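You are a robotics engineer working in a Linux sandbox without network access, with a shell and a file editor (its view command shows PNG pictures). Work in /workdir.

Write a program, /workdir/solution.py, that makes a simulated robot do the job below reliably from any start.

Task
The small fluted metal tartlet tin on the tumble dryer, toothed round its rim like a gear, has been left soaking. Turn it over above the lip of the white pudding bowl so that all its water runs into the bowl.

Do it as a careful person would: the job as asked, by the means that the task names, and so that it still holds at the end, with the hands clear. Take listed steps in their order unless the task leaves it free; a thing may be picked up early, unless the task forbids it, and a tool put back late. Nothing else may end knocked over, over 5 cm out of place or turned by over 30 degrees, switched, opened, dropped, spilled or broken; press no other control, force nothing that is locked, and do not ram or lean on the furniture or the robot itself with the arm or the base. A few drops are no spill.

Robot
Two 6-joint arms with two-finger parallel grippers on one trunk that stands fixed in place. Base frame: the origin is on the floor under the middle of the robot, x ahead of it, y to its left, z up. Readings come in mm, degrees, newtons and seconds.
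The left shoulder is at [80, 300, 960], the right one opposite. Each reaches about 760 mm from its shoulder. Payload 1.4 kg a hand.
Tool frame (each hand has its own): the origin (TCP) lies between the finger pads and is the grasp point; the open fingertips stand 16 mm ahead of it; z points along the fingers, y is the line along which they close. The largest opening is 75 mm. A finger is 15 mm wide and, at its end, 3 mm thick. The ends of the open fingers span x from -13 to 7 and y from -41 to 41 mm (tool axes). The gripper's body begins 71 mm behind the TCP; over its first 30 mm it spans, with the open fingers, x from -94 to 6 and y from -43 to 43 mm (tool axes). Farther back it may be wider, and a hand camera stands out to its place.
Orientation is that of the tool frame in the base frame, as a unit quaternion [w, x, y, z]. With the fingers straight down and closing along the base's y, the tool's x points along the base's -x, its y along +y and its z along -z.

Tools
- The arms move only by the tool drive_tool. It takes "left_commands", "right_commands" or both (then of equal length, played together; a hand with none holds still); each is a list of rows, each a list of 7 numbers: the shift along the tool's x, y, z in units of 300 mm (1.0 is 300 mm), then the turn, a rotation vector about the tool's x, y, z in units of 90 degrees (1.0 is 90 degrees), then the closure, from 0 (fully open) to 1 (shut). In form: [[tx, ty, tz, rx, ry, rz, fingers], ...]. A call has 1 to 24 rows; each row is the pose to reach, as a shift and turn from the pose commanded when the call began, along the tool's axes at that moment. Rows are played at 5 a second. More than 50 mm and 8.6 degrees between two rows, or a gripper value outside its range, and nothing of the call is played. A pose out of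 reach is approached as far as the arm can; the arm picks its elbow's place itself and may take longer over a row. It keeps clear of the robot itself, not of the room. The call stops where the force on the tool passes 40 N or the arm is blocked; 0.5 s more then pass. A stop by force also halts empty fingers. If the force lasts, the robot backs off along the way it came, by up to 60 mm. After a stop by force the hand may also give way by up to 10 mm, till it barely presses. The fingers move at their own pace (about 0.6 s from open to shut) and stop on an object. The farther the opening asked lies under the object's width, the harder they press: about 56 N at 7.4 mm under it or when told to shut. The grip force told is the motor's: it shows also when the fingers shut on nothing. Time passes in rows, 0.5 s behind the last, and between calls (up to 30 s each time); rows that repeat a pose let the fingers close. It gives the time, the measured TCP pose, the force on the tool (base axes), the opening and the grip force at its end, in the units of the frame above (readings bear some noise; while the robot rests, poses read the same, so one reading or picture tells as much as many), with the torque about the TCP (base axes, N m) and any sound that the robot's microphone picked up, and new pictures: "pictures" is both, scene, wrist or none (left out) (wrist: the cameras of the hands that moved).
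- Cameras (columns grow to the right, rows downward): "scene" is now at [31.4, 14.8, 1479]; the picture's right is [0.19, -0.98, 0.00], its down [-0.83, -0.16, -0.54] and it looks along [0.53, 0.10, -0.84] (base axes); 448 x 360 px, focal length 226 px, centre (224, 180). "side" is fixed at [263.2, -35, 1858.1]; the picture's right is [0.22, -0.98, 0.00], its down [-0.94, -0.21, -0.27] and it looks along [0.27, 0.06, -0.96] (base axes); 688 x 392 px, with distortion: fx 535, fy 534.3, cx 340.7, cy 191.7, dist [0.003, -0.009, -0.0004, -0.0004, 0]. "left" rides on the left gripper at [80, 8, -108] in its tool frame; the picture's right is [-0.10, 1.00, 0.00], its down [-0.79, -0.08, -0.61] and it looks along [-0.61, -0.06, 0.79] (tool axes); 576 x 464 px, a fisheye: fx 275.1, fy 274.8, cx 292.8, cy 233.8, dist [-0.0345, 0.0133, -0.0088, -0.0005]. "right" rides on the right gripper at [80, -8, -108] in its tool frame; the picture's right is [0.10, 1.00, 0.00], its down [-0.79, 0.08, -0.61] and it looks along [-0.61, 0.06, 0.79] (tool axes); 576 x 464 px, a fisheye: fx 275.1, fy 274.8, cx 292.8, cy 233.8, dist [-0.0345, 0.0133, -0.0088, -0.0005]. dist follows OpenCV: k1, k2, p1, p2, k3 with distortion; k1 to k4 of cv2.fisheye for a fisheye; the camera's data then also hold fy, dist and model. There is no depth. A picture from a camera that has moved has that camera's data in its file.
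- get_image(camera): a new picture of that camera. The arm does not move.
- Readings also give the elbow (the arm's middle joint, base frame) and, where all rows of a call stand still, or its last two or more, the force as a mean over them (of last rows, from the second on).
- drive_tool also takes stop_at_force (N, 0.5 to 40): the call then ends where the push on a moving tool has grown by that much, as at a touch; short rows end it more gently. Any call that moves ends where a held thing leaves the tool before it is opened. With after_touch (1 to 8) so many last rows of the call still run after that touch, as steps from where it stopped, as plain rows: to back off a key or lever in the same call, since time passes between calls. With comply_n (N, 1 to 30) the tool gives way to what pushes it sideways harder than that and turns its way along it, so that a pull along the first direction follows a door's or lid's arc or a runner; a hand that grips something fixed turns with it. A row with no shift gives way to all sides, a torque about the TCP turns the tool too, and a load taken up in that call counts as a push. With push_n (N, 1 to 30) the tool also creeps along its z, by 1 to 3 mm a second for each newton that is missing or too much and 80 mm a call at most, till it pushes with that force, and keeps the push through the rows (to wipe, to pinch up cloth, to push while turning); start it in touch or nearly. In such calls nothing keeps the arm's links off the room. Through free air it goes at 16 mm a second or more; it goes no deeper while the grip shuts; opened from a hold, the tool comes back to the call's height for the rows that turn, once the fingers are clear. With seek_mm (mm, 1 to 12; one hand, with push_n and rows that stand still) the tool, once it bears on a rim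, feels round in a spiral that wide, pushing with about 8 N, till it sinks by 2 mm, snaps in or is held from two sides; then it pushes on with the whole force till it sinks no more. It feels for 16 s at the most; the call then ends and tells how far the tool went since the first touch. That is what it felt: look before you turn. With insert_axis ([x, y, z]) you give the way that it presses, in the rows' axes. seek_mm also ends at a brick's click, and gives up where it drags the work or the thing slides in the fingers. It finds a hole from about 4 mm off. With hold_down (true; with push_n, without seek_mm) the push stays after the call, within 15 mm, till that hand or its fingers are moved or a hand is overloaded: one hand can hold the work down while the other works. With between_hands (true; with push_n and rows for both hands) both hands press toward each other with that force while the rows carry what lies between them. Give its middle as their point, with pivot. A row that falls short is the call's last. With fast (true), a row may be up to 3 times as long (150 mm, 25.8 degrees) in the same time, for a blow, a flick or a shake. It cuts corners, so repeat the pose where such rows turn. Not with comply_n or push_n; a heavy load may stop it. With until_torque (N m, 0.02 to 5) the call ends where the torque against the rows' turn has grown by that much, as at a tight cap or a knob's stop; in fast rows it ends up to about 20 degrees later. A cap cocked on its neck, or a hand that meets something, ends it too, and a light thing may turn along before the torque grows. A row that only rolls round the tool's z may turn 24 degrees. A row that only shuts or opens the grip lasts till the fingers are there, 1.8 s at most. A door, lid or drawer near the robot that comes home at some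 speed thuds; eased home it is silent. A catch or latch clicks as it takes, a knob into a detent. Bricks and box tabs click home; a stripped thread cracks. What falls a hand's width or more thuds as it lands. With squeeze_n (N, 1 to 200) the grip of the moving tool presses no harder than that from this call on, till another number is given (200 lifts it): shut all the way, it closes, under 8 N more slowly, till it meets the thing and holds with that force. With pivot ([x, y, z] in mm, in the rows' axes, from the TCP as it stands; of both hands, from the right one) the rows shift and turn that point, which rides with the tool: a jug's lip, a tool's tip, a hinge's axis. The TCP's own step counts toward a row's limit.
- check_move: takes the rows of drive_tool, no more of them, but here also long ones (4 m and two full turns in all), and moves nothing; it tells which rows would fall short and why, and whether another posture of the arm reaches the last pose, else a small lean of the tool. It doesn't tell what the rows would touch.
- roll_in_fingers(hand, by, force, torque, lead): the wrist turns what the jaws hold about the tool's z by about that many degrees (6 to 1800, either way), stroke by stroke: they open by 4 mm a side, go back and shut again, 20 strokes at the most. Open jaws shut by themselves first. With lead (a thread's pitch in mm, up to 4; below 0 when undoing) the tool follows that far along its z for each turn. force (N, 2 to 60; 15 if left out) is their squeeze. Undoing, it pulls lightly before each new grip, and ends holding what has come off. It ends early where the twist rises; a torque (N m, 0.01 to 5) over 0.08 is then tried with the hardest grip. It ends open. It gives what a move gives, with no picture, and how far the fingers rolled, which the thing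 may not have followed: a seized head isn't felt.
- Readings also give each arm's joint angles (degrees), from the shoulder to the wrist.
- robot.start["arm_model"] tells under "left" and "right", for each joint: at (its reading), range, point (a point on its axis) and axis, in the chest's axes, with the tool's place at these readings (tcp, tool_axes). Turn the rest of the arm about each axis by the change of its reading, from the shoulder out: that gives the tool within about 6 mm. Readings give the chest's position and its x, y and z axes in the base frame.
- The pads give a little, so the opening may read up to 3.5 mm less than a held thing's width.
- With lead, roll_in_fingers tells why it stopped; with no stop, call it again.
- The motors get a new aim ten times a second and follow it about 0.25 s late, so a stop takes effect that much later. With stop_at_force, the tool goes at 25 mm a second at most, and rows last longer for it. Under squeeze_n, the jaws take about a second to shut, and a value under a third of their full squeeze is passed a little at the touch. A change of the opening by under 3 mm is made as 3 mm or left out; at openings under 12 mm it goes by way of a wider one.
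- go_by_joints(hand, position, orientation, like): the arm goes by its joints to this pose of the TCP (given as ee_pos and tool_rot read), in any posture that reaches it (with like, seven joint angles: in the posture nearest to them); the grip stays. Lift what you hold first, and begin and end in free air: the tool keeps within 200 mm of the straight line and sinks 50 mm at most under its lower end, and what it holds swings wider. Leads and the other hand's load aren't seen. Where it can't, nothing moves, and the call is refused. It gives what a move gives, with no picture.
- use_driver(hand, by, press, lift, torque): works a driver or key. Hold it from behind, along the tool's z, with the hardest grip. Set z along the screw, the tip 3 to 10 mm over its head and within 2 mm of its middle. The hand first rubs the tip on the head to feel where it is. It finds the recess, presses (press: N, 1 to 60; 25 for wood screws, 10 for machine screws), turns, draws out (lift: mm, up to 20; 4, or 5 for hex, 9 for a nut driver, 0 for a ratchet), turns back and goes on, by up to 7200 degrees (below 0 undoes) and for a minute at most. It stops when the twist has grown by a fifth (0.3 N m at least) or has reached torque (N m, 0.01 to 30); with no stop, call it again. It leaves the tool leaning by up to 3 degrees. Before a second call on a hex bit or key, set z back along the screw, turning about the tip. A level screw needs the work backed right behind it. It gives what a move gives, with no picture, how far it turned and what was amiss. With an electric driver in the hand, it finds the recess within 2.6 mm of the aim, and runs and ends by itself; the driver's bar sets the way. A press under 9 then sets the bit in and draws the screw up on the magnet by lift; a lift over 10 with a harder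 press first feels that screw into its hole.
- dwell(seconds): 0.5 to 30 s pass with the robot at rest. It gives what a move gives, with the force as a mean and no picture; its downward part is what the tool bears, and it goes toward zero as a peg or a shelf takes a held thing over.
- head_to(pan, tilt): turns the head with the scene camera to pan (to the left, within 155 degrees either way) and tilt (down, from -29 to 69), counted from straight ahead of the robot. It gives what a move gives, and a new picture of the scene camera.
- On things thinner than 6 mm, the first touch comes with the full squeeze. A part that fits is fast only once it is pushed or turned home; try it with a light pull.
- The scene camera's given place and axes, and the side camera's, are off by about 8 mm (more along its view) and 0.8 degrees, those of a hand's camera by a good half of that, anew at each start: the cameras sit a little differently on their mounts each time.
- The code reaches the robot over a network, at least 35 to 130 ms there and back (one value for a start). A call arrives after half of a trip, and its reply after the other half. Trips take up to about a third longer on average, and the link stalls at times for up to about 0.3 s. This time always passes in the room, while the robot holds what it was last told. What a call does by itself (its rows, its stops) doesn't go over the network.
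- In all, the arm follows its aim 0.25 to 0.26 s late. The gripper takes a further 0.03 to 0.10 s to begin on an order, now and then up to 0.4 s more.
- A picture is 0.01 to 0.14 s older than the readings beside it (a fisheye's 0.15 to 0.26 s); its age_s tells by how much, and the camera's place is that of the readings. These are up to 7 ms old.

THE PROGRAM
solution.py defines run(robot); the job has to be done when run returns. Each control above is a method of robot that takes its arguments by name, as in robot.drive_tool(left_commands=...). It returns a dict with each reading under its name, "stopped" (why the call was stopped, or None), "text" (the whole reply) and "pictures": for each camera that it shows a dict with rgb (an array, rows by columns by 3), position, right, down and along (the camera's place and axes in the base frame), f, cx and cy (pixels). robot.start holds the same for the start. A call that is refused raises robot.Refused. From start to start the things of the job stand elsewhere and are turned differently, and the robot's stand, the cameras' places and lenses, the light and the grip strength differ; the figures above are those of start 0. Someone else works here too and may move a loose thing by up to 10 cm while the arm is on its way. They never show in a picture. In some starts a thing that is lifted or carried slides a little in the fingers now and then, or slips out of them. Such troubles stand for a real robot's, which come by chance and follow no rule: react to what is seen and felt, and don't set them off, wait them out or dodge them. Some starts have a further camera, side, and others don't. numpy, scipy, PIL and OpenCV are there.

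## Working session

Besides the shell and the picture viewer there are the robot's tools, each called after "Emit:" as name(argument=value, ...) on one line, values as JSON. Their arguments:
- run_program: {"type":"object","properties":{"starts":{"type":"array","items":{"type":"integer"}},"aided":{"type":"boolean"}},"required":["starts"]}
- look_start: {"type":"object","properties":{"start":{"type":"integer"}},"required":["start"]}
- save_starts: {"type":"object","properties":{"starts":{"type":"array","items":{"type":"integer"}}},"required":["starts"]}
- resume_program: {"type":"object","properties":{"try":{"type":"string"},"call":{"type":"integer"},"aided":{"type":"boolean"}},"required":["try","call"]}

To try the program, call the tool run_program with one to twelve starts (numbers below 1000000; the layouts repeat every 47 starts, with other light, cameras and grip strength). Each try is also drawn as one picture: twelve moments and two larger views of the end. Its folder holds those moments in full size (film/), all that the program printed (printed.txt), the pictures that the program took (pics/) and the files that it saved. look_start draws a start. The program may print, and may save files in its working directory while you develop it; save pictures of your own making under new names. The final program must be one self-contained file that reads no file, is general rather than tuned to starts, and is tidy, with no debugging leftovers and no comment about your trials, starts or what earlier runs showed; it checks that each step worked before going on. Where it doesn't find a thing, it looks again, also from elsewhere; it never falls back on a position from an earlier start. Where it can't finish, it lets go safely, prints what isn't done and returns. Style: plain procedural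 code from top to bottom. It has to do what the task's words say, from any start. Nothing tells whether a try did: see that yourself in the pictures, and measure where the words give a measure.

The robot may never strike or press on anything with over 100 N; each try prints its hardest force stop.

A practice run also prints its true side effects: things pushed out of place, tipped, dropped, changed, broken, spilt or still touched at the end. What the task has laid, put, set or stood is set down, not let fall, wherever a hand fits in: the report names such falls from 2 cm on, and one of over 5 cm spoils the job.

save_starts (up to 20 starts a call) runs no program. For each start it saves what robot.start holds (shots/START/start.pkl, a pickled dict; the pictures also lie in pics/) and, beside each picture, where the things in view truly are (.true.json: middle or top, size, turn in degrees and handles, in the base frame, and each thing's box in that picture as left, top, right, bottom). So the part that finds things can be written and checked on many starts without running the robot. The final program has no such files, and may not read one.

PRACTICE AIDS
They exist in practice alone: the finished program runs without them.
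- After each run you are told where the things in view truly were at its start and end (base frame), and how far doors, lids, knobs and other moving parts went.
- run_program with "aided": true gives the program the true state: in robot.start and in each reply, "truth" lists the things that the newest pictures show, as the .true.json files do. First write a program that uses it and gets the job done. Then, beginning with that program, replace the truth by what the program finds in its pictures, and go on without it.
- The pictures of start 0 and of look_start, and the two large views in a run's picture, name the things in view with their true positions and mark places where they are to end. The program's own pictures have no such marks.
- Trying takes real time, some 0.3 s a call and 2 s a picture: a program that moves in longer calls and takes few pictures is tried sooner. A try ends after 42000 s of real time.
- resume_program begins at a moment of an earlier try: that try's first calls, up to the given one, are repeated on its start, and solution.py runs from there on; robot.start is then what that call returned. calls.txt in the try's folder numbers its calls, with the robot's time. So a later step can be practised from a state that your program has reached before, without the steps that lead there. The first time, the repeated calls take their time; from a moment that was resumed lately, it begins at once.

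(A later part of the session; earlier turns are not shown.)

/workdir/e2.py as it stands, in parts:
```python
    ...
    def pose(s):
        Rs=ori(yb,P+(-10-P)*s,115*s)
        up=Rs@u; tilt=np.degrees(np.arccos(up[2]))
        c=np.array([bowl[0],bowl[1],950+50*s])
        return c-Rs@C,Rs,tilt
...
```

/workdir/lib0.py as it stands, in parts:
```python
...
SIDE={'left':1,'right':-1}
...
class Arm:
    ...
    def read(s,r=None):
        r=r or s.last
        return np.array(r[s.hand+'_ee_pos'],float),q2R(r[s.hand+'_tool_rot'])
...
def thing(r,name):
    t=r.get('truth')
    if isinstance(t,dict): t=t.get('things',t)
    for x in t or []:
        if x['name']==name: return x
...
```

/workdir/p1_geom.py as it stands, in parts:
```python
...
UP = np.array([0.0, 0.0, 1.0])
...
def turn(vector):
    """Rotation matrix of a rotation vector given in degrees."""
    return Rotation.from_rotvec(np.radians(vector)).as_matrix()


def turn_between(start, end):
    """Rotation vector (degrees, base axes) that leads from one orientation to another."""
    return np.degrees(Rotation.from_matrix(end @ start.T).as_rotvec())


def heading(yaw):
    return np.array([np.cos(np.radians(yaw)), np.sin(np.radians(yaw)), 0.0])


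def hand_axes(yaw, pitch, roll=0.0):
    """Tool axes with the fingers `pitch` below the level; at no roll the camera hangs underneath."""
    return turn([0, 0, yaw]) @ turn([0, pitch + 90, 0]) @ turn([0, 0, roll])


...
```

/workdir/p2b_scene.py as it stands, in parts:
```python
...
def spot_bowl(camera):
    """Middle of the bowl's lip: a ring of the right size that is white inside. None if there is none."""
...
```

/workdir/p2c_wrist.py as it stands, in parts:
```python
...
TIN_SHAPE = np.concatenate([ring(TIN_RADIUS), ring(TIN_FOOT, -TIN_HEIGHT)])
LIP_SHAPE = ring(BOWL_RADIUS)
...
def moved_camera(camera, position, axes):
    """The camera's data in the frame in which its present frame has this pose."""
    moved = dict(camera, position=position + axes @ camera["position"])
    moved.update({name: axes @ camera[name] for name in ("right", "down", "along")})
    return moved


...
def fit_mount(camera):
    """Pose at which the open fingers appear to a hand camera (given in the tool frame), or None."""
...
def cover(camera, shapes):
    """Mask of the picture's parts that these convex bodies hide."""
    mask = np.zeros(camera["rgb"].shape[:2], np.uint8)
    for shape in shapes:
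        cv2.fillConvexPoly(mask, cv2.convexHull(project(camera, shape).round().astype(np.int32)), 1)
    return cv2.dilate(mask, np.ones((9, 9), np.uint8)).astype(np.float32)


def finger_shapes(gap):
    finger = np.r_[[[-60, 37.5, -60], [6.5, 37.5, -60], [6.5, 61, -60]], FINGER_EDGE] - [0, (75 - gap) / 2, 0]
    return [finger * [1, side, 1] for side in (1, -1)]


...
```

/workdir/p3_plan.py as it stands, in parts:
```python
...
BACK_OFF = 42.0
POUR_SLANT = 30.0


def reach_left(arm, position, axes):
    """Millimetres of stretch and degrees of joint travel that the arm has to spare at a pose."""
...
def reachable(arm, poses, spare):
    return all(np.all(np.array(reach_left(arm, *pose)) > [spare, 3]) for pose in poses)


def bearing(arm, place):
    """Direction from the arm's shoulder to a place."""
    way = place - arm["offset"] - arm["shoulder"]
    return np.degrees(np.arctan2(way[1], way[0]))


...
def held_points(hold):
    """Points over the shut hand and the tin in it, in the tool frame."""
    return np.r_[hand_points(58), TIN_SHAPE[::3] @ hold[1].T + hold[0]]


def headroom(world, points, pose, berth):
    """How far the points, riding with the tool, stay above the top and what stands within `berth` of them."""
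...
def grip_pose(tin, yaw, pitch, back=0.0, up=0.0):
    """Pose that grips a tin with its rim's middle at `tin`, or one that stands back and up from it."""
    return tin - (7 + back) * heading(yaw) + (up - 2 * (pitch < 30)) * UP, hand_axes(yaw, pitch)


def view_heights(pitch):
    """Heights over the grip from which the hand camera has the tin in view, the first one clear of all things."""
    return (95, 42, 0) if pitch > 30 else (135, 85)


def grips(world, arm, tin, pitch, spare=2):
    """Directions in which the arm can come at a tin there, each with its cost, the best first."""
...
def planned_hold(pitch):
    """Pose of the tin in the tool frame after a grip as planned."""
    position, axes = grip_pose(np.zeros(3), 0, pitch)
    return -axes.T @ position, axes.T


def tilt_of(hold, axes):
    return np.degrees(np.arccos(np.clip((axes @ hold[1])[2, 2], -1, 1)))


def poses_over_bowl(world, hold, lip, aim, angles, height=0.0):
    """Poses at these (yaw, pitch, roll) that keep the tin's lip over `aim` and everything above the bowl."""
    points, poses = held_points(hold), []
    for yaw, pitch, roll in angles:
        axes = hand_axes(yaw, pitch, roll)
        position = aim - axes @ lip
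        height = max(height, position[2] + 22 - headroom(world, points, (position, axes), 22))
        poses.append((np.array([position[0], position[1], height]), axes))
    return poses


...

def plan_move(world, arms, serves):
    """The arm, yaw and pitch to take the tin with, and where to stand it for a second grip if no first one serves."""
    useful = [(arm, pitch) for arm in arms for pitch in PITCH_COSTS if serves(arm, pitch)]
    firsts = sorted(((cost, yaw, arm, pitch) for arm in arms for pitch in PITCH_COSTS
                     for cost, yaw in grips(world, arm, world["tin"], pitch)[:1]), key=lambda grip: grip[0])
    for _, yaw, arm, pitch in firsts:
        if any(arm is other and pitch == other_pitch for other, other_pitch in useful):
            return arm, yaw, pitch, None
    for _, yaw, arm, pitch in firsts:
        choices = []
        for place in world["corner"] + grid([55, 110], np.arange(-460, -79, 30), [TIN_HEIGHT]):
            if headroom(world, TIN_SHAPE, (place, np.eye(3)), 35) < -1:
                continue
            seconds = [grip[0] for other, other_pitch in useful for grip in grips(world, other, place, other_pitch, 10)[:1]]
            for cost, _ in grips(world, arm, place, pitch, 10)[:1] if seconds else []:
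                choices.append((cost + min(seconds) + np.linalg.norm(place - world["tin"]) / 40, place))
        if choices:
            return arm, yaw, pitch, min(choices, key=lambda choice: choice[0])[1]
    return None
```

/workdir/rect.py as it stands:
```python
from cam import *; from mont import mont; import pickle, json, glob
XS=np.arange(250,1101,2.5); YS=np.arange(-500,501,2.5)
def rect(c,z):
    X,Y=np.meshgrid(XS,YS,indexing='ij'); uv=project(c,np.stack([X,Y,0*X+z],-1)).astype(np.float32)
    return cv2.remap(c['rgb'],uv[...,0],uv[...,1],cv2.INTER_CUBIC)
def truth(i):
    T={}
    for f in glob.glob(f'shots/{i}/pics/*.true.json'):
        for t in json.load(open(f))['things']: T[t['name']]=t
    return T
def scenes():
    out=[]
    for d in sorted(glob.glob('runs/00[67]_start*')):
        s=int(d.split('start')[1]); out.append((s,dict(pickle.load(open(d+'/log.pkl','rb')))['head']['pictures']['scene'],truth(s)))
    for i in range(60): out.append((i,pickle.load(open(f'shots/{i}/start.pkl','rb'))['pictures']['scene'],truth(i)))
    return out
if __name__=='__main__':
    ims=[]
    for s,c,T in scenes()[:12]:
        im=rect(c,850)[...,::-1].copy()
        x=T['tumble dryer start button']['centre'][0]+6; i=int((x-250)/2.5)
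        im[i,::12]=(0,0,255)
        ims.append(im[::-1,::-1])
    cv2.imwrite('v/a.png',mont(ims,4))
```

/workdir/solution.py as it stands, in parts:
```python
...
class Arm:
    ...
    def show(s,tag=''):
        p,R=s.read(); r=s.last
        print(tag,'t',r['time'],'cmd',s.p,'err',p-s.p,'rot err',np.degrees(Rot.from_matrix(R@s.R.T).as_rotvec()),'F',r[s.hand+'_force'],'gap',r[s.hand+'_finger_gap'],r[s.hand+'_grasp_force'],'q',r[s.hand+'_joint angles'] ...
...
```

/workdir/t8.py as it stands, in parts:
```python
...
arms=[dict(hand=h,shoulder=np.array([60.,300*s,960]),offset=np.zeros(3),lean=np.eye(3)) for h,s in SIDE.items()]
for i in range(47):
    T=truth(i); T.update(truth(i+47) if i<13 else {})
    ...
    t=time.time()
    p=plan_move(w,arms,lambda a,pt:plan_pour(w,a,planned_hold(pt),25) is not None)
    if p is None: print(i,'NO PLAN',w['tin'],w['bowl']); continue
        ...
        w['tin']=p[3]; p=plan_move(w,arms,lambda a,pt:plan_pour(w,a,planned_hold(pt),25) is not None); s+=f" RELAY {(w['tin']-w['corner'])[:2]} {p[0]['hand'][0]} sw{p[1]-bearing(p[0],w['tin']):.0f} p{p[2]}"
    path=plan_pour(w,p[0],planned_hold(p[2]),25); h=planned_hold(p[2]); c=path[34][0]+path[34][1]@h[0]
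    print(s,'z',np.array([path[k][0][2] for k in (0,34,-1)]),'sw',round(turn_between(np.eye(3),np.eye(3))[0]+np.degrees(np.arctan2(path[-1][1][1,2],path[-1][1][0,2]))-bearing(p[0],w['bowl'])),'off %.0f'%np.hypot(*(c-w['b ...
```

```bash
cd /workdir; python - <<'E'
s=open('p3_plan.py').read()
a=s.index('def poses_over_bowl'); b=s.index('def plan_move')
s=s[:a]+'''def poses_over_bowl(world, hold, lip, aim, steps):
    """Poses at these (yaw, pitch, roll, least height) with the tin's lip over `aim` and everything above the bowl."""
    points, height = held_points(hold), 0.0
    for yaw, pitch, roll, least in steps:
        axes = hand_axes(yaw, pitch, roll)
        position = aim - axes @ lip
        height = max(height, least, position[2] + 22 - headroom(world, points, (position, axes), 22))
        yield np.array([position[0], position[1], height]), axes


def plan_tipping(world, arm, hold, allowance):
    """Lip, aim and steps that tip the tin sideways and a little forwards, so that the water passes the fingertip.

    For a far bowl the aim falls short of its middle and the slant gets less, both within `allowance`.
    """
    centre, up = hold[0], hold[1][:, 2]
    ahead = np.cross([0, 1, 0], up) / np.hypot(up[0], up[2])
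    tilts = np.radians(np.arange(0, 86, 2.5))[:, None]
    yaw = bearing(arm, world["bowl"])
    for cost in range(0, allowance + 1, 5):
        slant = np.radians(np.interp(cost, [20, 65], [32, 14]))
        aim = world["bowl"] - np.interp(cost, [0, 20, 65, 80], [0, 20, 35, 45]) * heading(yaw)
        for side in (SIDE[arm["hand"]], -SIDE[arm["hand"]]):
            spout = np.cos(slant) * side * np.cross(up, ahead) + np.sin(slant) * ahead
            lip = centre + (TIN_RADIUS + 4) * spout
            x, y, z = (np.cos(tilts) * up - np.sin(tilts) * spout).T
            steps = np.c_[np.full(len(x), yaw), np.degrees(np.arcsin(-z)), np.degrees(np.arctan2(y, -x)), np.zeros(len(x))]
            if reachable(arm, poses_over_bowl(world, hold, lip, aim, steps[::3]), 2):
                return lip, aim, steps
    return None


def plan_pour(world, arm, hold):
    """Poses that tip the water out and then turn the tin over as far as the wrist allows. None if the bowl is too far."""
    tipping = plan_tipping(world, arm, hold, 80)
    if tipping is None:
        return None
    lip, aim, steps = tipping
    poses = list(poses_over_bowl(world, hold, lip, aim, steps))
    last = np.r_[steps[-1, :3], poses[-1][0][2]]
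    endings = [np.array([last[0] + swing, pitch, roll * np.sign(last[2]), last[3] + rise])
               for swing in (0, -20, 20, -40, 40) for pitch in range(-40, 21, 10) for roll in (112, 124) for rise in (0, 80, 120)]
    endings.sort(key=lambda end: abs(end[0] - last[0]) / 5 + end[3] / 15 - min(tilt_of(hold, hand_axes(*end[:3])), 132))
    for ending in endings:
        way = np.linspace(last, ending, 21)[1:]
        if reachable(arm, poses_over_bowl(world, hold, lip, aim, way[-1:]), 2) and reachable(arm, poses_over_bowl(world, hold, lip, aim, way), 2):
            return poses + list(poses_over_bowl(world, hold, lip, aim, way))
    return poses


'''+s[b:]
s=s.replace("POUR_SLANT = 30.0\n","")
open('p3_plan.py','w').write(s)
s=open('t8.py').read()
s=s.replace("p=plan_move(w,arms,lambda a,pt:plan_pour(w,a,planned_hold(pt),25) is not None)","p=PM(w)").replace("plan_pour(w,p[0],planned_hold(p[2]),25)","plan_pour(w,p[0],planned_hold(p[2]))")
s=s.replace("for i in range(47)","""def PM(w):
    for al in (25,50,75):
        p=plan_move(w,arms,lambda a,pt:plan_tipping(w,a,planned_hold(pt),al) is not None)
        if p: return p
for i in range(47)""").replace("'%.1fs'%(time.time()-t))","'%.1fs'%(time.time()-t),end=' | ')").replace("'z',np.array([path[k][0][2] for k in (0,34,-1)]),","'z%.0f'%path[-1][0][2],")
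open('t8.py','w').write(s)
E
python t8.py
```

```text
0 l sw0 p45 z1015 sw 0 off 3 tilt 113 0.2s | 1 r sw0 p45 z1051 sw 0 off 3 tilt 113 0.2s | 2 l sw0 p45 RELAY [ 110. -100.] r sw0 p45 z1015 sw 0 off 3 tilt 113 1.5s | 3 r sw0 p45 z1015 sw 0 off 3 tilt 113 0.2s | 4 r sw0 p45 z1015 sw 0 off 3 tilt 113 0.2s | 5 l sw0 p45 RELAY [  55. -370.] r sw0 p16 z1035 sw -20 off 28 tilt 127 1.5s | 6 r sw0 p45 z1051 sw 0 off 3 tilt 113 0.2s | 7 l sw0 p45 z1051 sw 0 off 3 tilt 119 0.2s | 8 r sw0 p45 z1015 sw 0 off 3 tilt 113 0.2s | 9 l sw0 p35 RELAY [  55. -370.] r sw0 p16 z1035 sw -20 off 29 tilt 127 0.9s | 10 l sw0 p45 RELAY [  55. -280.] r sw0 p16 z1029 sw -40 off 3 tilt 127 1.0s | 11 r sw0 p45 z1003 sw 0 off 3 tilt 105 0.3s | 12 r sw-5 p45 z1003 sw 0 off 3 tilt 105 0.2s | 13 l sw0 p45 RELAY [  55. -160.] l sw0 p16 z1024 sw 40 off 19 tilt 127 1.5s | 14 r sw0 p45 z1051 sw 0 off 3 tilt 113 0.2s | 15 l sw0 p45 RELAY [  55. -370.] r sw-5 p16 z1029 sw -40 off 10 tilt 127 1.0s | 16 l sw0 p45 z1015 sw 0 off 3 tilt 113 0.2s | 17 l sw0 p45 z1015 sw 0 off 3 tilt 113 0.2s | 18 r sw0 p45 z1015 sw 0 off 3 tilt 113 0.1s | 19 r sw0 p45 z1015 sw 0 off 3 tilt 113 0.2s | 20 r sw0 p45 z1051 sw 0 off 3 tilt 113 0.2s | 21 l sw0 p45 z1015 sw 0 off 3 tilt 113 0.2s | 22 r sw0 p40 z1047 sw 0 off 13 tilt 119 0.2s | 23 l sw0 p45 RELAY [ 110. -100.] r sw0 p45 z1015 sw 0 off 3 tilt 113 0.9s | 24 l sw0 p45 z1012 sw 0 off 8 tilt 113 0.2s | 25 l sw0 p45 RELAY [ 110. -100.] r sw0 p45 z1012 sw 0 off 8 tilt 113 1.6s | 26 l sw0 p45 z1012 sw 0 off 19 tilt 113 0.2s | 27 l sw0 p40 z1047 sw 0 off 20 tilt 119 0.2s | 28 l sw0 p45 z1012 sw 0 off 13 tilt 113 0.2s | 29 r sw0 p45 z1015 sw 0 off 3 tilt 113 0.2s | 30 l sw0 p45 z1051 sw 0 off 3 tilt 113 0.2s | 31 l sw0 p35 z1018 sw 0 off 20 tilt 119 0.2s | 32 r sw0 p45 z1015 sw 0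 off 3 tilt 113 0.2s | 33 r sw0 p35 z1018 sw 0 off 18 tilt 119 0.2s | 34 r sw0 p45 RELAY [  55. -250.] r sw0 p16 z1024 sw -40 off 14 tilt 127 0.7s | 35 l sw0 p45 RELAY [  55. -100.] l sw0 p16 z1024 sw 40 off 19 tilt 127 1.4s | 36 l sw0 p35 z1018 sw 0 off 18 tilt 119 0.2s | 37 r sw-15 p45 z1003 sw 0 off 3 tilt 105 0.2s | 38 r sw-5 p16 z1029 sw -40 off 5 tilt 127 0.2s | 39 r sw0 p45 z1051 sw 0 off 3 tilt 113 0.2s | 40 l sw0 p45 RELAY [  55. -340.] r sw0 p16 z1032 sw -20 off 33 tilt 127 2.1s | 41 r sw0 p45 z1051 sw 0 off 3 tilt 113 0.2s | 42 l sw0 p35 RELAY [  55. -280.] r sw0 p16 z1029 sw -40 off 3 tilt 127 0.6s | 43 r sw0 p35 z1015 sw 0 off 3 tilt 114 0.2s | 44 r sw0 p45 z1051 sw 0 off 3 tilt 113 0.2s | 45 r sw-25 p45 z1003 sw 0 off 3 tilt 105 0.2s | 46 l sw0 p45 z1015 sw 0 off 3 tilt 113 0.2s | 
```

```bash
cd /workdir; sed -i 's/for pitch in range(-40, 21, 10) for roll in (112, 124)/for pitch in range(-35, 16, 5) for roll in (114, 124)/' p3_plan.py
cat > p4_move.py <<'E'


# ---------------------------------------------------------------- moving an arm

SQUEEZE = 20


def read_pose(reply, hand):
    w, x, y, z = reply[hand + "_tool_rot"]
    return np.array(reply[hand + "_ee_pos"], float), Rotation.from_quat([x, y, z, w]).as_matrix()


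def new_arm(robot, hand):
    """What is known of one arm. `offset` and `lean` lead from its readings to where its hand truly is."""
    position, axes = read_pose(robot.start, hand)
    return {"robot": robot, "hand": hand, "shoulder": np.array([60.0, 300.0 * SIDE[hand], 960.0]), "reply": robot.start,
            "command": (position, axes), "closure": 0.0, "hold": None, "offset": np.zeros(3), "lean": np.eye(3),
            "camera": moved_camera(robot.start["pictures"][hand], -axes.T @ position, axes.T)}


def measured(arm):
    position, axes = read_pose(arm["reply"], arm["hand"])
    return position + arm["offset"], axes @ arm["lean"]


def commanded(arm):
    return arm["command"][0] + arm["offset"], arm["command"][1] @ arm["lean"]


def finger_gap(arm):
    return arm["reply"][arm["hand"] + "_finger_gap"]


def gripping(arm):
    return arm["closure"] == 1 and 48 < finger_gap(arm) < 70


def drive(arm, poses, **options):
    """Play up to 24 poses, each drawn in to the arm's reach. Raises RuntimeError on a stop or when the tin is lost."""
    start, start_axes = arm["command"]
    rows = []
    for position, axes in poses:
        for _ in range(3):
            position = position - max(0, 0.5 - reach_left(arm, position, axes)[0]) * heading(bearing(arm, position))
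        command = position - arm["offset"], axes @ arm["lean"].T
        rows.append([*start_axes.T @ (command[0] - start) / 300, *start_axes.T @ turn_between(start_axes, command[1]) / 90, arm["closure"]])
    try:
        arm["reply"] = arm["robot"].drive_tool(**{arm["hand"] + "_commands": np.array(rows).tolist()}, **options)
    except arm["robot"].Refused as refusal:
        raise RuntimeError(f"a move was refused: {refusal}")
    arm["command"] = read_pose(arm["reply"], arm["hand"]) if arm["reply"]["stopped"] else command
    if arm["hold"] is not None and not gripping(arm):
        arm["hold"] = None
        raise RuntimeError("the tin slipped out of the fingers")
    if arm["reply"]["stopped"]:
        raise RuntimeError(f"a move was stopped: {arm['reply']['stopped']}")


def glide(arm, position, axes, pace):
    """Command a straight move that starts and ends softly, at a mean of `pace` mm a row."""
    start, start_axes = commanded(arm)
    spin = turn_between(start_axes, axes)
    rows = int(max(1, np.ceil(np.linalg.norm(position - start) / pace), np.ceil(np.linalg.norm(spin) / min(5, pace / 4))))
    calls = -(-rows // 24)
    for call in range(calls):
        eased = (1 - np.cos(np.linspace(0, np.pi, -(-rows // calls) + 1)[1:])) / 2
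        drive(arm, [(start + share * (position - start), turn(share * spin) @ start_axes) for share in (call + eased) / calls])


def led(arm, position, axes):
    """The command for a pose that keeps the present lead over the soft, sticking joints, within bounds."""
    (now, now_axes), (aim, aim_axes) = measured(arm), commanded(arm)
    spin = turn_between(now_axes, aim_axes)
    return position + np.clip(aim - now, -22, 22), turn(spin * min(1, 9 / (np.linalg.norm(spin) + 1e-9))) @ axes


def trim(arm, position, axes, tolerance, pace=8):
    """Bring the measured pose to a nearby pose. Gives the distance that is left."""
    for _ in range(5):
        now, now_axes = measured(arm)
        if abs(position - now).max() < tolerance and np.linalg.norm(turn_between(now_axes, axes)) < tolerance * 0.7:
            break
        glide(arm, *led(arm, position, axes), pace)
    return np.linalg.norm(position - measured(arm)[0])


def travel(arm, position, axes, pace, tolerance=4):
    glide(arm, position, axes, pace)
    trim(arm, position, axes, tolerance)


def work_fingers(arm, closure):
    arm["closure"] = closure
    drive(arm, [commanded(arm)] * (8 if closure else 4), squeeze_n=SQUEEZE)


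def park(arm):
    """Lift the empty hand clear and take it to the side, out of the head camera's way."""
    position, axes = measured(arm)
    if position[2] < 1000:
        glide(arm, np.array([position[0], position[1], 1020.0]) - 25 * heading(bearing(arm, position)), axes, 20)
    glide(arm, np.array([400.0, 400.0 * SIDE[arm["hand"]], 1060.0]), hand_axes(10 * SIDE[arm["hand"]], 45), 30)


def hand_picture(arm):
    """A new picture of the hand camera, with the camera's pose in the tool frame."""
    return dict(arm["camera"], rgb=arm["robot"].get_image(camera=arm["hand"])["pictures"][arm["hand"]]["rgb"])


def correct_mount(arm):
    """Correct the hand camera's place by where the open fingers appear. True if they did."""
    seen = fit_mount(hand_picture(arm))
    if seen:
        arm["camera"] = moved_camera(arm["camera"], -seen[1].T @ seen[0], seen[1].T)
    return seen is not None


def sight(arm, shape, centre, axes, span, floor):
    """Pose of the tin or the bowl's lip near a guess, by the hand camera. None if it isn't there."""
    picture = hand_picture(arm)
    in_front = finger_shapes(finger_gap(arm))
    if shape is LIP_SHAPE:
        in_front.append(TIN_SHAPE @ arm["hold"][1].T + arm["hold"][0])
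    centre, axes, share = locate(moved_camera(picture, *measured(arm)), shape, centre, axes, span, cover(picture, in_front), floor)
    return (centre, axes) if share > 0.75 else None


def align(arm, seen, tin, level_too):
    """Correct the arm's readings so that the tin, as its camera saw it, lies at `tin` and stands level."""
    position, axes = measured(arm)
    upright = turn(np.degrees(np.cross(seen[1][:, 2], UP))) if level_too else np.eye(3)
    arm["lean"] = arm["lean"] @ axes.T @ upright @ axes
    arm["offset"] = arm["offset"] + tin - position - upright @ (seen[0] - position)
E
cat > p5_job.py <<'E'


# ---------------------------------------------------------------- the steps of the job

def look_round(robot):
    """Survey the top, turning the head to other views if the things don't show."""
    for pan, tilt in ((-3, 48), (-15, 55), (10, 42)):
        world = survey(robot.head_to(pan=pan, tilt=tilt)["pictures"]["scene"])
        if world:
            return world
    return None


def facing(axes):
    """Yaw and pitch of the fingers."""
    return np.degrees(np.arctan2(axes[1, 2], axes[0, 2])), np.degrees(np.arcsin(-axes[2, 2]))


def find_tin(arm, world, yaw):
    """Look at the tin from above and correct the arm's readings by it. False if the plan has to be made again."""
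    view = grip_pose(world["tin"], yaw, 40, 55, 100)
    travel(arm, *view, 25)
    seen = sight(arm, TIN_SHAPE, world["tin"], np.eye(3), 70, 0.06)
    if seen and np.hypot(*(seen[0] - world["tin"])[:2]) < 18:
        align(arm, seen, world["tin"], True)
        return True
    before = measured(arm)
    reply = arm["reply"]
    park(arm)
    again = look_round(arm["robot"])
    if seen and again and np.linalg.norm(again["tin"] - world["tin"]) < 9:
        arm["reply"], reply = reply, arm["reply"]
        align(arm, seen, world["tin"], True)
        arm["reply"] = reply
    return False


def update_hold(arm):
    """Measure how the tin lies in the fingers."""
    position, axes = measured(arm)
    seen = sight(arm, TIN_SHAPE, position + axes @ arm["hold"][0], axes @ arm["hold"][1], 20, 0.06)
    if seen:
        arm["hold"] = axes.T @ (seen[0] - position), axes.T @ seen[1]
    return seen is not None


def pick_up(arm, world, yaw, pitch):
    """Come down in front of the tin, slide the fingers round its rim, grip it and lift it."""
    tin = world["tin"]
    stops = [(BACK_OFF, up) for up in view_heights(pitch)[1:]] + [(0, 0)] * (pitch > 30)
    travel(arm, *grip_pose(tin, yaw, pitch, BACK_OFF, view_heights(pitch)[0]), 20, 6)
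    for back, up in stops:
        trim(arm, *grip_pose(tin, yaw, pitch, back, up), 2)
        seen = sight(arm, TIN_SHAPE, tin, np.eye(3), 25, 0.06)
        if seen and np.linalg.norm(seen[0] - tin) < 16:
            align(arm, seen, tin, up > 0 and pitch > 30)
        elif seen or up > 0:
            raise RuntimeError("the tin isn't where it was seen")
    if pitch < 30:
        trim(arm, *grip_pose(tin, yaw, pitch, BACK_OFF), 2)
    if trim(arm, *grip_pose(tin, yaw, pitch), 2) > 7:
        raise RuntimeError("the fingers didn't get round the tin")
    work_fingers(arm, 1.0)
    if not gripping(arm):
        raise RuntimeError("the fingers shut beside the tin")
    position, axes = measured(arm)
    arm["hold"] = axes.T @ (tin - position), axes.T
    trim(arm, position + 40 * UP, axes, 4, 5)
    update_hold(arm)


def level_pose(arm, place, yaw):
    """Pose that holds the tin level with its rim's middle at a place."""
    x, y, z = arm["hold"][1][:, 2]
    axes = hand_axes(yaw, np.degrees(np.arcsin(-z)), np.degrees(np.arctan2(y, -x)))
    return place - axes @ arm["hold"][0], axes


def carry(arm, world, position, axes):
    """Take the level tin to a pose: up till all things are cleared, across, and down."""
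    start, start_axes = measured(arm)
    start_axes = turn([0, 0, facing(start_axes)[0] - facing(axes)[0]]) @ axes
    spin, points = turn_between(start_axes, axes), held_points(arm["hold"])
    way = [(np.r_[(start + share * (position - start))[:2], 0], turn(share * spin) @ start_axes) for share in np.linspace(0, 1, 25)]
    height = max(position[2], *(30 - headroom(world, points, pose, 30) for pose in way))
    if height > start[2] + 10:
        trim(arm, np.r_[start[:2], height], start_axes, 5, 10)
    travel(arm, np.r_[position[:2], height], axes, 12, 3)
    trim(arm, position, axes, 3)


def set_down(arm, world, place, yaw):
    """Lower the tin till the top takes it, let go and lift the hand."""
    position, axes = level_pose(arm, place, yaw)
    carry(arm, world, position + 40 * UP, axes)
    trim(arm, position + 14 * UP, axes, 3)
    heights = [measured(arm)[0][2]]
    while len(heights) < 3 or heights[-3] - heights[-1] > 2.5:
        if len(heights) > 14:
            raise RuntimeError("the tin met no top")
        aim, aim_axes = commanded(arm)
        drive(arm, [(aim - 3 * UP, aim_axes)])
        heights.append(measured(arm)[0][2])
    aim, aim_axes = commanded(arm)
    drive(arm, [(aim + 6 * UP, aim_axes)])
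    let_go(arm)


def let_go(arm):
    arm["hold"] = None
    work_fingers(arm, 0.0)
    position, axes = measured(arm)
    glide(arm, *led(arm, position + 70 * UP - 25 * heading(facing(axes)[0]), axes), 10)


def find_bowl(arm, world):
    """Carry the tin to where the hand camera has the bowl in view, and measure the bowl's lip."""
    for _ in range(3):
        yaw = bearing(arm, world["bowl"])
        axes = level_pose(arm, world["bowl"], yaw)[1]
        slope = np.radians(min(28, facing(axes)[1] + 2))
        carry(arm, world, world["bowl"] + 270 * (np.tan(slope) * UP - heading(yaw)) - axes @ arm["camera"]["position"], axes)
        update_hold(arm)
        seen = sight(arm, LIP_SHAPE, world["bowl"], np.eye(3), 60, 0.025)
        if seen:
            world["bowl"] = seen[0]
            return
        bowl = spot_bowl(arm["robot"].get_image(camera="scene")["pictures"]["scene"])
        if bowl is not None:
            world["bowl"] = bowl
    raise RuntimeError("the bowl isn't where it was seen")


def pour(arm, world):
    """Tip the tin slowly over the bowl, turn it over, let it drain and turn it back."""
    poses = plan_pour(world, arm, arm["hold"])
    if poses is None:
        raise RuntimeError("the bowl is out of reach with this grip")
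    carry(arm, world, *poses[0])
    for first in range(1, len(poses), 6):
        drive(arm, [led(arm, *pose) for pose in poses[first:first + 6]])
    trim(arm, *poses[-1], 5)
    arm["robot"].dwell(seconds=2)
    world["emptied"] = tilt_of(arm["hold"], measured(arm)[1]) > 80
    back = poses[::-1][1::2] + poses[:1]
    for first in range(0, len(back), 10):
        drive(arm, [(position + 10 * UP, axes) for position, axes in back[first:first + 10]])


def run(robot):
    arms = [new_arm(robot, hand) for hand in SIDE]
    for arm in arms:
        park(arm)
        correct_mount(arm)
    emptied = False
    for _ in range(8):
        world = look_round(robot)
        if world is None:
            break
        for allowance in (25, 50, 75):
            plan = plan_move(world, arms, lambda arm, pitch: plan_tipping(world, arm, planned_hold(pitch), allowance))
            if plan:
                break
        else:
            break
        arm, yaw, pitch, relay = plan
        note("plan", arm["hand"], yaw, pitch, relay)
        try:
            if not find_tin(arm, world, yaw):
                continue
            pick_up(arm, world, yaw, pitch)
            if relay is None:
                find_bowl(arm, world)
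                pour(arm, world)
                emptied = world["emptied"]
                set_down(arm, world, world["tin"], yaw)
            else:
                set_down(arm, world, relay, grips(world, arm, relay, pitch)[0][1])
        except RuntimeError as trouble:
            print("Trouble:", trouble)
            let_go(arm)
        park(arm)
        if emptied:
            return
    print("Not done")
E
cat > dev.py <<'E'


# ---- development wrapper
import pickle as _pk, sys as _sys, time as _time, traceback as _tb
np.set_printoptions(precision=1, suppress=True, linewidth=200)
_LOG = []; _NOW = [0.0]; _TXT = open("notes.txt", "w")
def note(*a):
    print("%.0f" % _NOW[0], *[np.round(x, 2) if isinstance(x, (float, np.floating)) else x for x in a], file=_TXT, flush=True)
class _Spy:
    def __init__(s, r): s.r = r; s.start = r.start; s.Refused = r.Refused; _LOG.append(("start", [], {}, r.start))
    def __getattr__(s, n):
        f = getattr(s.r, n)
        def g(**k):
            st = [fr.name for fr in _tb.extract_stack()[:-1] if fr.name in _NAMES]
            out = f(**k); _NOW[0] = out.get("time", _NOW[0]); _LOG.append((n, st, k, out))
            for l in out["text"].split("\n"):
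                if any(w in l.lower() for w in ("sound", "short", "heard", "microph")): note("TEXT", l[:200])
            if out.get("stopped"): note("STOPPED", st, out["stopped"])
            return out
        return g
_NAMES = [k for k, v in list(globals().items()) if callable(v) and getattr(v, "__module__", "") == __name__ and k not in ("run", "note")]
_locate, _run, _survey, _align = locate, run, survey, align
def locate(camera, shape, centre, axes, span, hidden, floor):
    out = _locate(camera, shape, centre, axes, span, hidden, floor)
    st = [fr.name for fr in _tb.extract_stack()[:-1] if fr.name in _NAMES]
    _LOG.append(("locate", st, dict(camera=camera, lip=shape is LIP_SHAPE, centre=centre, axes=axes, span=span, hidden=hidden > 0, floor=floor), out))
    note("see", "/".join(st[:-1]), "lip" if shape is LIP_SHAPE else "tin", "d", out[0] - centre, "turn", turn_between(axes, out[1]), out[2])
    return out
def survey(camera):
    w = _survey(camera)
    note("survey", w and (w["tin"][:2], w["bowl"][:2], w["corner"][:2], len(w["clutter"])))
    return w
def run(robot):
    try:
        _run(_Spy(robot))
    finally:
        note("end"); _pk.dump(_LOG, open("log.pkl", "wb"))
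E
cat > build.sh <<'E'
#!/bin/bash
# build.sh      -> development build (logs notes.txt, log.pkl);  build.sh final -> clean program
cd /workdir; cat p1_geom.py p2_see.py p2b_scene.py p2c_wrist.py p3_plan.py p4_move.py p5_job.py > prog.py
if [ "$1" = final ]; then grep -v '^ *note(' prog.py > solution.py; else cat prog.py dev.py > solution.py; fi
python -m py_compile solution.py && wc -l solution.py
E
chmod +x build.sh; ./build.sh
```

```text
795 solution.py
```

Emit:
run_program(starts=[0], aided=true)

```text
start 0: the program ran to its end; ended at 93 s after 61 calls; force stops 0; side effects: none; picture: runs/008_start0/film.png
truly, at the start (base frame, mm): tartlet tin middle [557.0, 162.0, 863.0], turned 11.0 degrees; pudding bowl middle [554.0, 2.0, 880.0], turned 164.0 degrees; washing machine start button middle [414.0, 295.0, 760.0], slid to -0.0 (shut 0.0, open 2.0); tumble dryer start button middle [394.0, -335.0, 760.0], slid to -0.0 (shut 0.0, open 2.0); tumble dryer power button middle [394.0, -230.0, 760.0], slid to -0.0 (shut 0.0, open 2.0); washing machine power button middle [414.0, 400.0, 760.0], slid to -0.0 (shut 0.0, open 2.0); tumble dryer water tank middle [468.0, 108.0, 768.0], slid to 0.0 (shut 0.0, open 200.0); tumble dryer program dial middle [386.0, -75.0, 776.0], turned to -0.0 degrees (shut 0.0, open 315.0); washing machine program dial middle [406.0, 555.0, 776.0], turned to -0.0 degrees (shut 0.0, open 315.0); sock middle [669.0, 398.0, 855.0], its own corners (two of the hem, then the upper outer ends) [[526.0, 527.0, 859.0], [603.0, 336.0, 852.0], [850.0, 313.0, 853.0], [849.0, 393.0, 855.0]], the middle of its top edge [621.0, 418.0, 852.0], 100% lying open; egg cup middle [720.0, 150.0, 877.0], turned -180.0 degrees
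truly, at the end (base frame, mm): tartlet tin middle [562.0, 161.0, 863.0], turned 10.0 degrees; pudding bowl middle [554.0, 2.0, 880.0], turned 164.0 degrees; tumble dryer start button middle [394.0, -335.0, 760.0], slid to -0.0 (shut 0.0, open 2.0); washing machine program dial middle [406.0, 555.0, 776.0], turned to -0.0 degrees (shut 0.0, open 315.0); sock middle [669.0, 398.0, 855.0], its own corners (two of the hem, then the upper outer ends) [[526.0, 527.0, 859.0], [603.0, 336.0, 852.0], [850.0, 313.0, 853.0], [849.0, 393.0, 855.0]], the middle of its top edge [621.0, 418.0, 852.0], 100% lying open; tumble dryer power button middle [394.0, -230.0, 760.0], slid to -0.0 (shut 0.0, open 2.0); sock middle [669.0, 668.0, 855.0], its own corners (two of the hem, then the upper outer ends) [[526.0, 797.0, 859.0], [603.0, 606.0, 852.0], [850.0, 583.0, 853.0], [849.0, 663.0, 855.0]], the middle of its top edge [621.0, 688.0, 852.0], 100% lying open; tumble dryer water tank middle [468.0, 108.0, 768.0], slid to 0.0 (shut 0.0, open 200.0); tumble dryer program dial middle [386.0, -75.0, 776.0], turned to -0.0 degrees (shut 0.0, open 315.0); washing machine soap drawer middle [497.0, 736.0, 770.0], slid to 0.0 (shut 0.0, open 200.0)
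truly, parts that move: washing machine start button slides from 0 (shut) to 2 (open) mm: -0 at the start, -0 to -0 on the way, -0 at the end; tumble dryer start button slides from 0 (shut) to 2 (open) mm: -0 at the start, -0 to -0 on the way, -0 at the end; tumble dryer power button slides from 0 (shut) to 2 (open) mm: -0 at the start, -0 to -0 on the way, -0 at the end; washing machine power button slides from 0 (shut) to 2 (open) mm: -0 at the start, -0 to -0 on the way, -0 at the end; tumble dryer water tank slides from 0 (shut) to 200 (open) mm: 0 at the start, 0 to 0 on the way, 0 at the end; tumble dryer program dial turns from 0 (shut) to 315 (open) degrees: -0 at the start, -0 to -0 on the way, -0 at the end; washing machine program dial turns from 0 (shut) to 315 (open) degrees: -0 at the start, -0 to -0 on the way, -0 at the end; washing machine soap drawer slides from 0 (shut) to 200 (open) mm: 0 at the start, 0 to 0 on the way, 0 at the end
```

```bash
cd /workdir; cat runs/008_start0/notes.txt; wc -l prog.py
```

```text
11 survey (array([552., 156.]), array([548.,   0.]), array([400., 208.]), 178)
11 plan left -16.31 45 None
14 see find_tin tin d [ 5.9  4.4 -3.7] turn [ 1.6  1.4 -0. ] 0.94
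18 see pick_up tin d [-3.2  2.9 -0.7] turn [-0.9  0.7  0. ] 0.98
20 see pick_up tin d [-1.   2.7 -0.3] turn [-0.2 -0.2  0. ] 1.0
23 see pick_up tin d [0.6 1.6 0.2] turn [-0.3 -0.  -0. ] 1.0
29 see pick_up/update_hold tin d [ 0.1 -0.3 -0. ] turn [-0.5  0.  -0. ] 0.95
38 see find_bowl/update_hold tin d [ 0.3 -0.2 -0. ] turn [-0.  0. -0.] 0.99
38 see find_bowl lip d [  2.1 -12.6   1.6] turn [-0.4 -0.3  0. ] 0.9
93 end
758 prog.py
```

View /workdir/runs/008_start0/film.png

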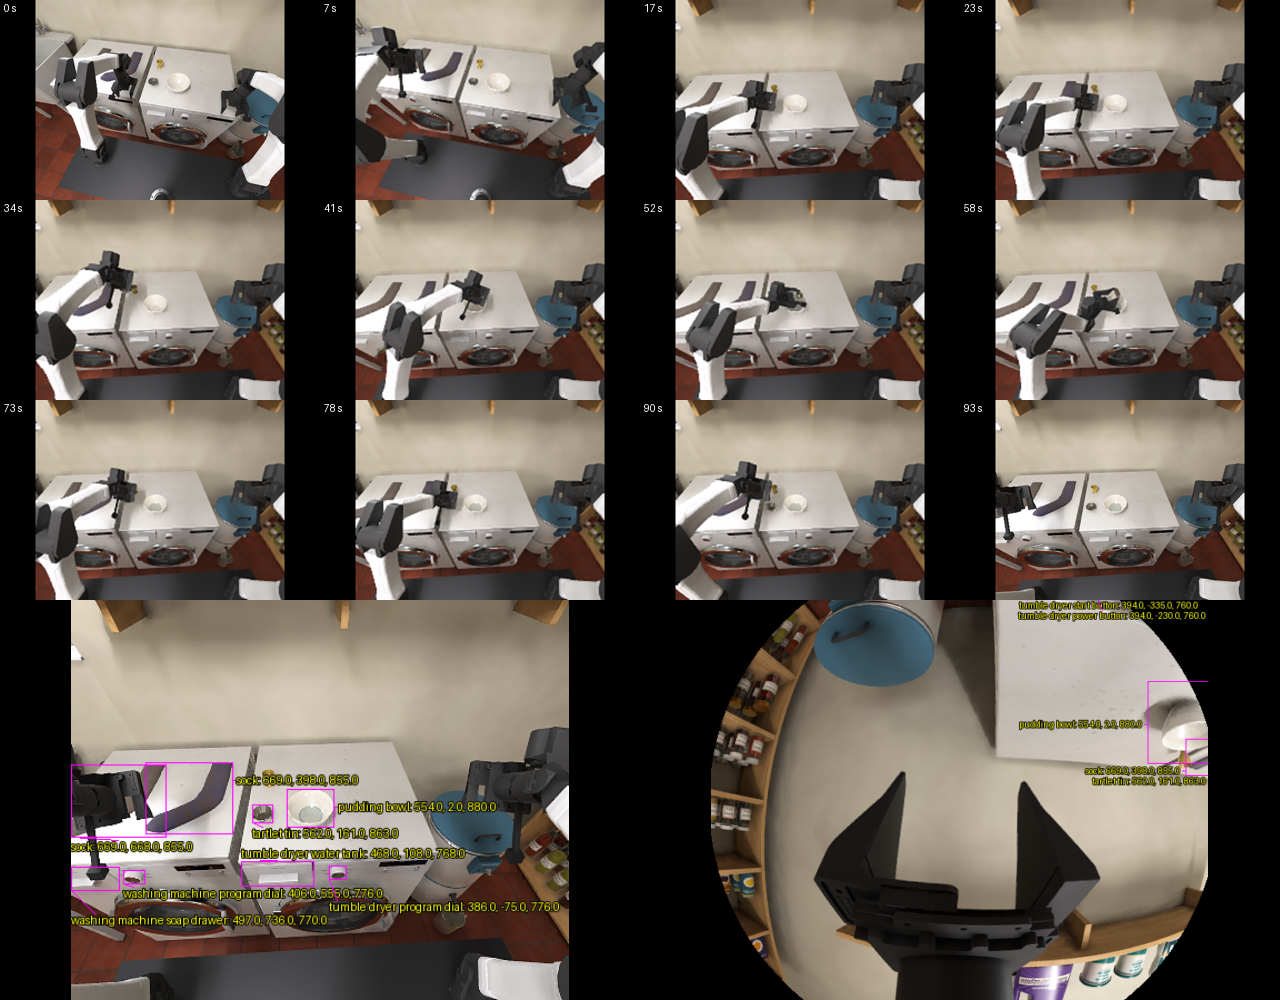

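```bash
cd /workdir; cat > tl.py <<'E'
import pickle,sys,glob,numpy as np
from lib0 import thing,q2R
np.set_printoptions(precision=0,suppress=True,linewidth=200)
d=glob.glob('runs/'+sys.argv[1]+'*')[0]; L=pickle.load(open(d+'/log.pkl','rb'))
t0,t1=(float(x) for x in sys.argv[2:4]) if len(sys.argv)>3 else (0,1e9)
for n,st,k,r in L:
    if n in('locate','start') or 'left_ee_pos' not in r or not t0<=r['time']<=t1: continue
    h='right' if 'right_commands' in k else 'left' if 'left_commands' in k else None
    if not h: continue
    T=thing(r,'tartlet tin')
    print('%.0f'%r['time'],h[0],'/'.join(s for s in st if s not in('drive','glide')),len(k[h+'_commands']),np.array(r[h+'_ee_pos']),'F',np.array(r[h+'_force']),'g',r[h+'_finger_gap'],*(('tin',np.array(T['centre']),T['tilt'],T['yaw']) if T else ()))
E
python tl.py 008 11 93
```

```text
14 l find_tin/travel 11 [490. 176. 974.] F [-0. -0.  1.] g 75.0 tin [557. 162. 863.] 0 11.0
15 l pick_up/travel 2 [512. 172. 968.] F [-7.  2. -3.] g 75.0 tin [557. 162. 863.] 0 11.0
17 l pick_up/trim 7 [515. 171. 920.] F [ 1. -0.  2.] g 75.0 tin [557. 162. 863.] 0 11.0
18 l pick_up/trim 1 [513. 171. 914.] F [ 2. -0.  2.] g 75.0 tin [557. 162. 863.] 0 11.0
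20 l pick_up/trim 6 [512. 174. 873.] F [1. 0. 3.] g 75.0 tin [557. 162. 863.] 0 11.0
22 l pick_up/trim 5 [549. 165. 868.] F [-4.  0. -0.] g 75.0 tin [557. 162. 863.] 0 11.0
23 l pick_up/trim 1 [550. 166. 871.] F [-5.  1.  0.] g 75.0 tin [557. 162. 863.] 0 11.0
26 l pick_up/work_fingers 8 [550. 167. 871.] F [ 1. -1.  0.] g 64.7 tin [557. 161. 863.] 0 11.0
28 l pick_up/trim 8 [547. 168. 898.] F [-1.  0. -4.] g 64.7 tin [553. 163. 889.] 2 11.0
29 l pick_up/trim 3 [550. 167. 911.] F [ 2. -1. -2.] g 64.7 tin [556. 162. 902.] 0 11.0
33 l find_bowl/carry/trim 13 [ 552.  168. 1039.] F [-6.  1. -5.] g 64.7 tin [ 559.  162. 1031.] 1 10.0
34 l find_bowl/carry/trim 1 [ 551.  168. 1037.] F [ 7. -2.  4.] g 64.7 tin [ 558.  163. 1029.] 1 10.0
37 l find_bowl/carry/travel 13 [ 431.   71. 1026.] F [ 4. -2.  2.] g 64.7 tin [ 436.   64. 1017.] 1 -4.0
38 l find_bowl/carry/travel/trim 1 [ 430.   71. 1032.] F [ 6. -2.  3.] g 64.7 tin [ 436.   64. 1022.] 1 -4.0
41 l pour/carry/travel 12 [512. -11. 960.] F [-8.  7. -4.] g 64.7 tin [518. -18. 950.] 1 -5.0
42 l pour/carry/travel/trim 1 [518. -17. 964.] F [1. 0. 1.] g 64.7 tin [524. -24. 953.] 1 -5.0
43 l pour/carry/trim 2 [517. -16. 955.] F [ 7. -4.  2.] g 64.7 tin [522. -23. 944.] 1 -5.0
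45 l pour 6 [519. -26. 959.] F [-12.   8.  -5.] g 64.7 tin [523. -35. 947.] 14 9.0
47 l pour 6 [532. -31. 964.] F [ 5. -3.  1.] g 64.7 tin [536. -41. 951.] 30 26.0
49 l pour 6 [546. -31. 953.] F [ 7. -6.  1.] g 64.7 tin [551. -42. 941.] 45 40.0
50 l pour 6 [550. -27. 965.] F [ 2. -1. -2.] g 64.7 tin [556. -38. 956.] 61 42.0
52 l pour 6 [553. -16. 967.] F [ 7. -4.  0.] g 64.7 tin [560. -28. 962.] 76 34.0
54 l pour 6 [549.  -8. 974.] F [-0. -1. -2.] g 64.7 tin [556. -19. 973.] 89 20.0
56 l pour 6 [545.  -5. 999.] F [1. 0. 2.] g 64.7 tin [ 552.  -17. 1002.] 97 9.0
58 l pour 6 [ 539.   -0. 1001.] F [ 3. -2. -0.] g 64.7 tin [ 545.  -12. 1007.] 105 3.0
59 l pour 6 [ 534.    3. 1010.] F [-1.  0.  2.] g 64.7 tin [ 539.   -7. 1019.] 113 -2.0
64 l pour 10 [549.  -6. 973.] F [-1.  1. -2.] g 64.7 tin [558. -15. 972.] 87 23.0
67 l pour 10 [538. -31. 977.] F [-12.   8.  -5.] g 64.7 tin [544. -39. 966.] 38 34.0
69 l pour 8 [516. -14. 956.] F [ 6. -3.  1.] g 64.7 tin [522. -22. 944.] 2 -4.0
73 l set_down/carry/travel 16 [549. 166. 954.] F [ 7. -2.  1.] g 64.7 tin [555. 160. 945.] 1 10.0
74 l set_down/carry/travel/trim 1 [549. 168. 963.] F [ 2. -1. -1.] g 64.7 tin [555. 162. 954.] 1 10.0
76 l set_down/carry/trim 7 [549. 168. 922.] F [ 0. -0.  2.] g 64.7 tin [556. 162. 914.] 1 10.0
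77 l set_down/carry/trim 2 [549. 168. 910.] F [-2.  0.  0.] g 64.7 tin [555. 162. 901.] 0 10.0
78 l set_down/trim 4 [552. 167. 887.] F [-0.  0.  1.] g 64.7 tin [558. 162. 879.] 1 10.0
79 l set_down 1 [552. 167. 885.] F [-4.  1.  2.] g 64.7 tin [559. 162. 877.] 1 10.0
80 l set_down 1 [552. 167. 883.] F [-2. -0.  2.] g 64.7 tin [559. 162. 874.] 1 10.0
81 l set_down 1 [552. 167. 879.] F [ 2. -1.  2.] g 64.7 tin [559. 162. 871.] 1 10.0
82 l set_down 1 [552. 167. 875.] F [0. 0. 3.] g 64.7 tin [559. 162. 867.] 1 10.0
82 l set_down 1 [552. 167. 872.] F [ 0. -1.  2.] g 64.7 tin [559. 162. 864.] 1 10.0
83 l set_down 1 [553. 167. 871.] F [0. 0. 2.] g 64.7 tin [560. 162. 863.] 1 10.0
84 l set_down 1 [555. 167. 871.] F [ 2. -2.  4.] g 64.7 tin [562. 161. 863.] 1 10.0
85 l set_down 1 [555. 166. 871.] F [-1. -0.  1.] g 64.7 tin [562. 161. 863.] 1 10.0
87 l set_down/let_go/work_fingers 4 [555. 166. 871.] F [-1. -1.  0.] g 74.8 tin [562. 161. 863.] 0 10.0
89 l set_down/let_go 8 [526. 175. 929.] F [ 1. -1. -2.] g 74.8 tin [562. 161. 863.] 0 10.0
90 l park 5 [ 502.  182. 1014.] F [-6.  1. -5.] g 74.8 tin [562. 161. 863.] 0 10.0
93 l park 9 [ 407.  409. 1057.] F [3. 2. 3.] g 74.8 tin [562. 161. 863.] 0 10.0
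```

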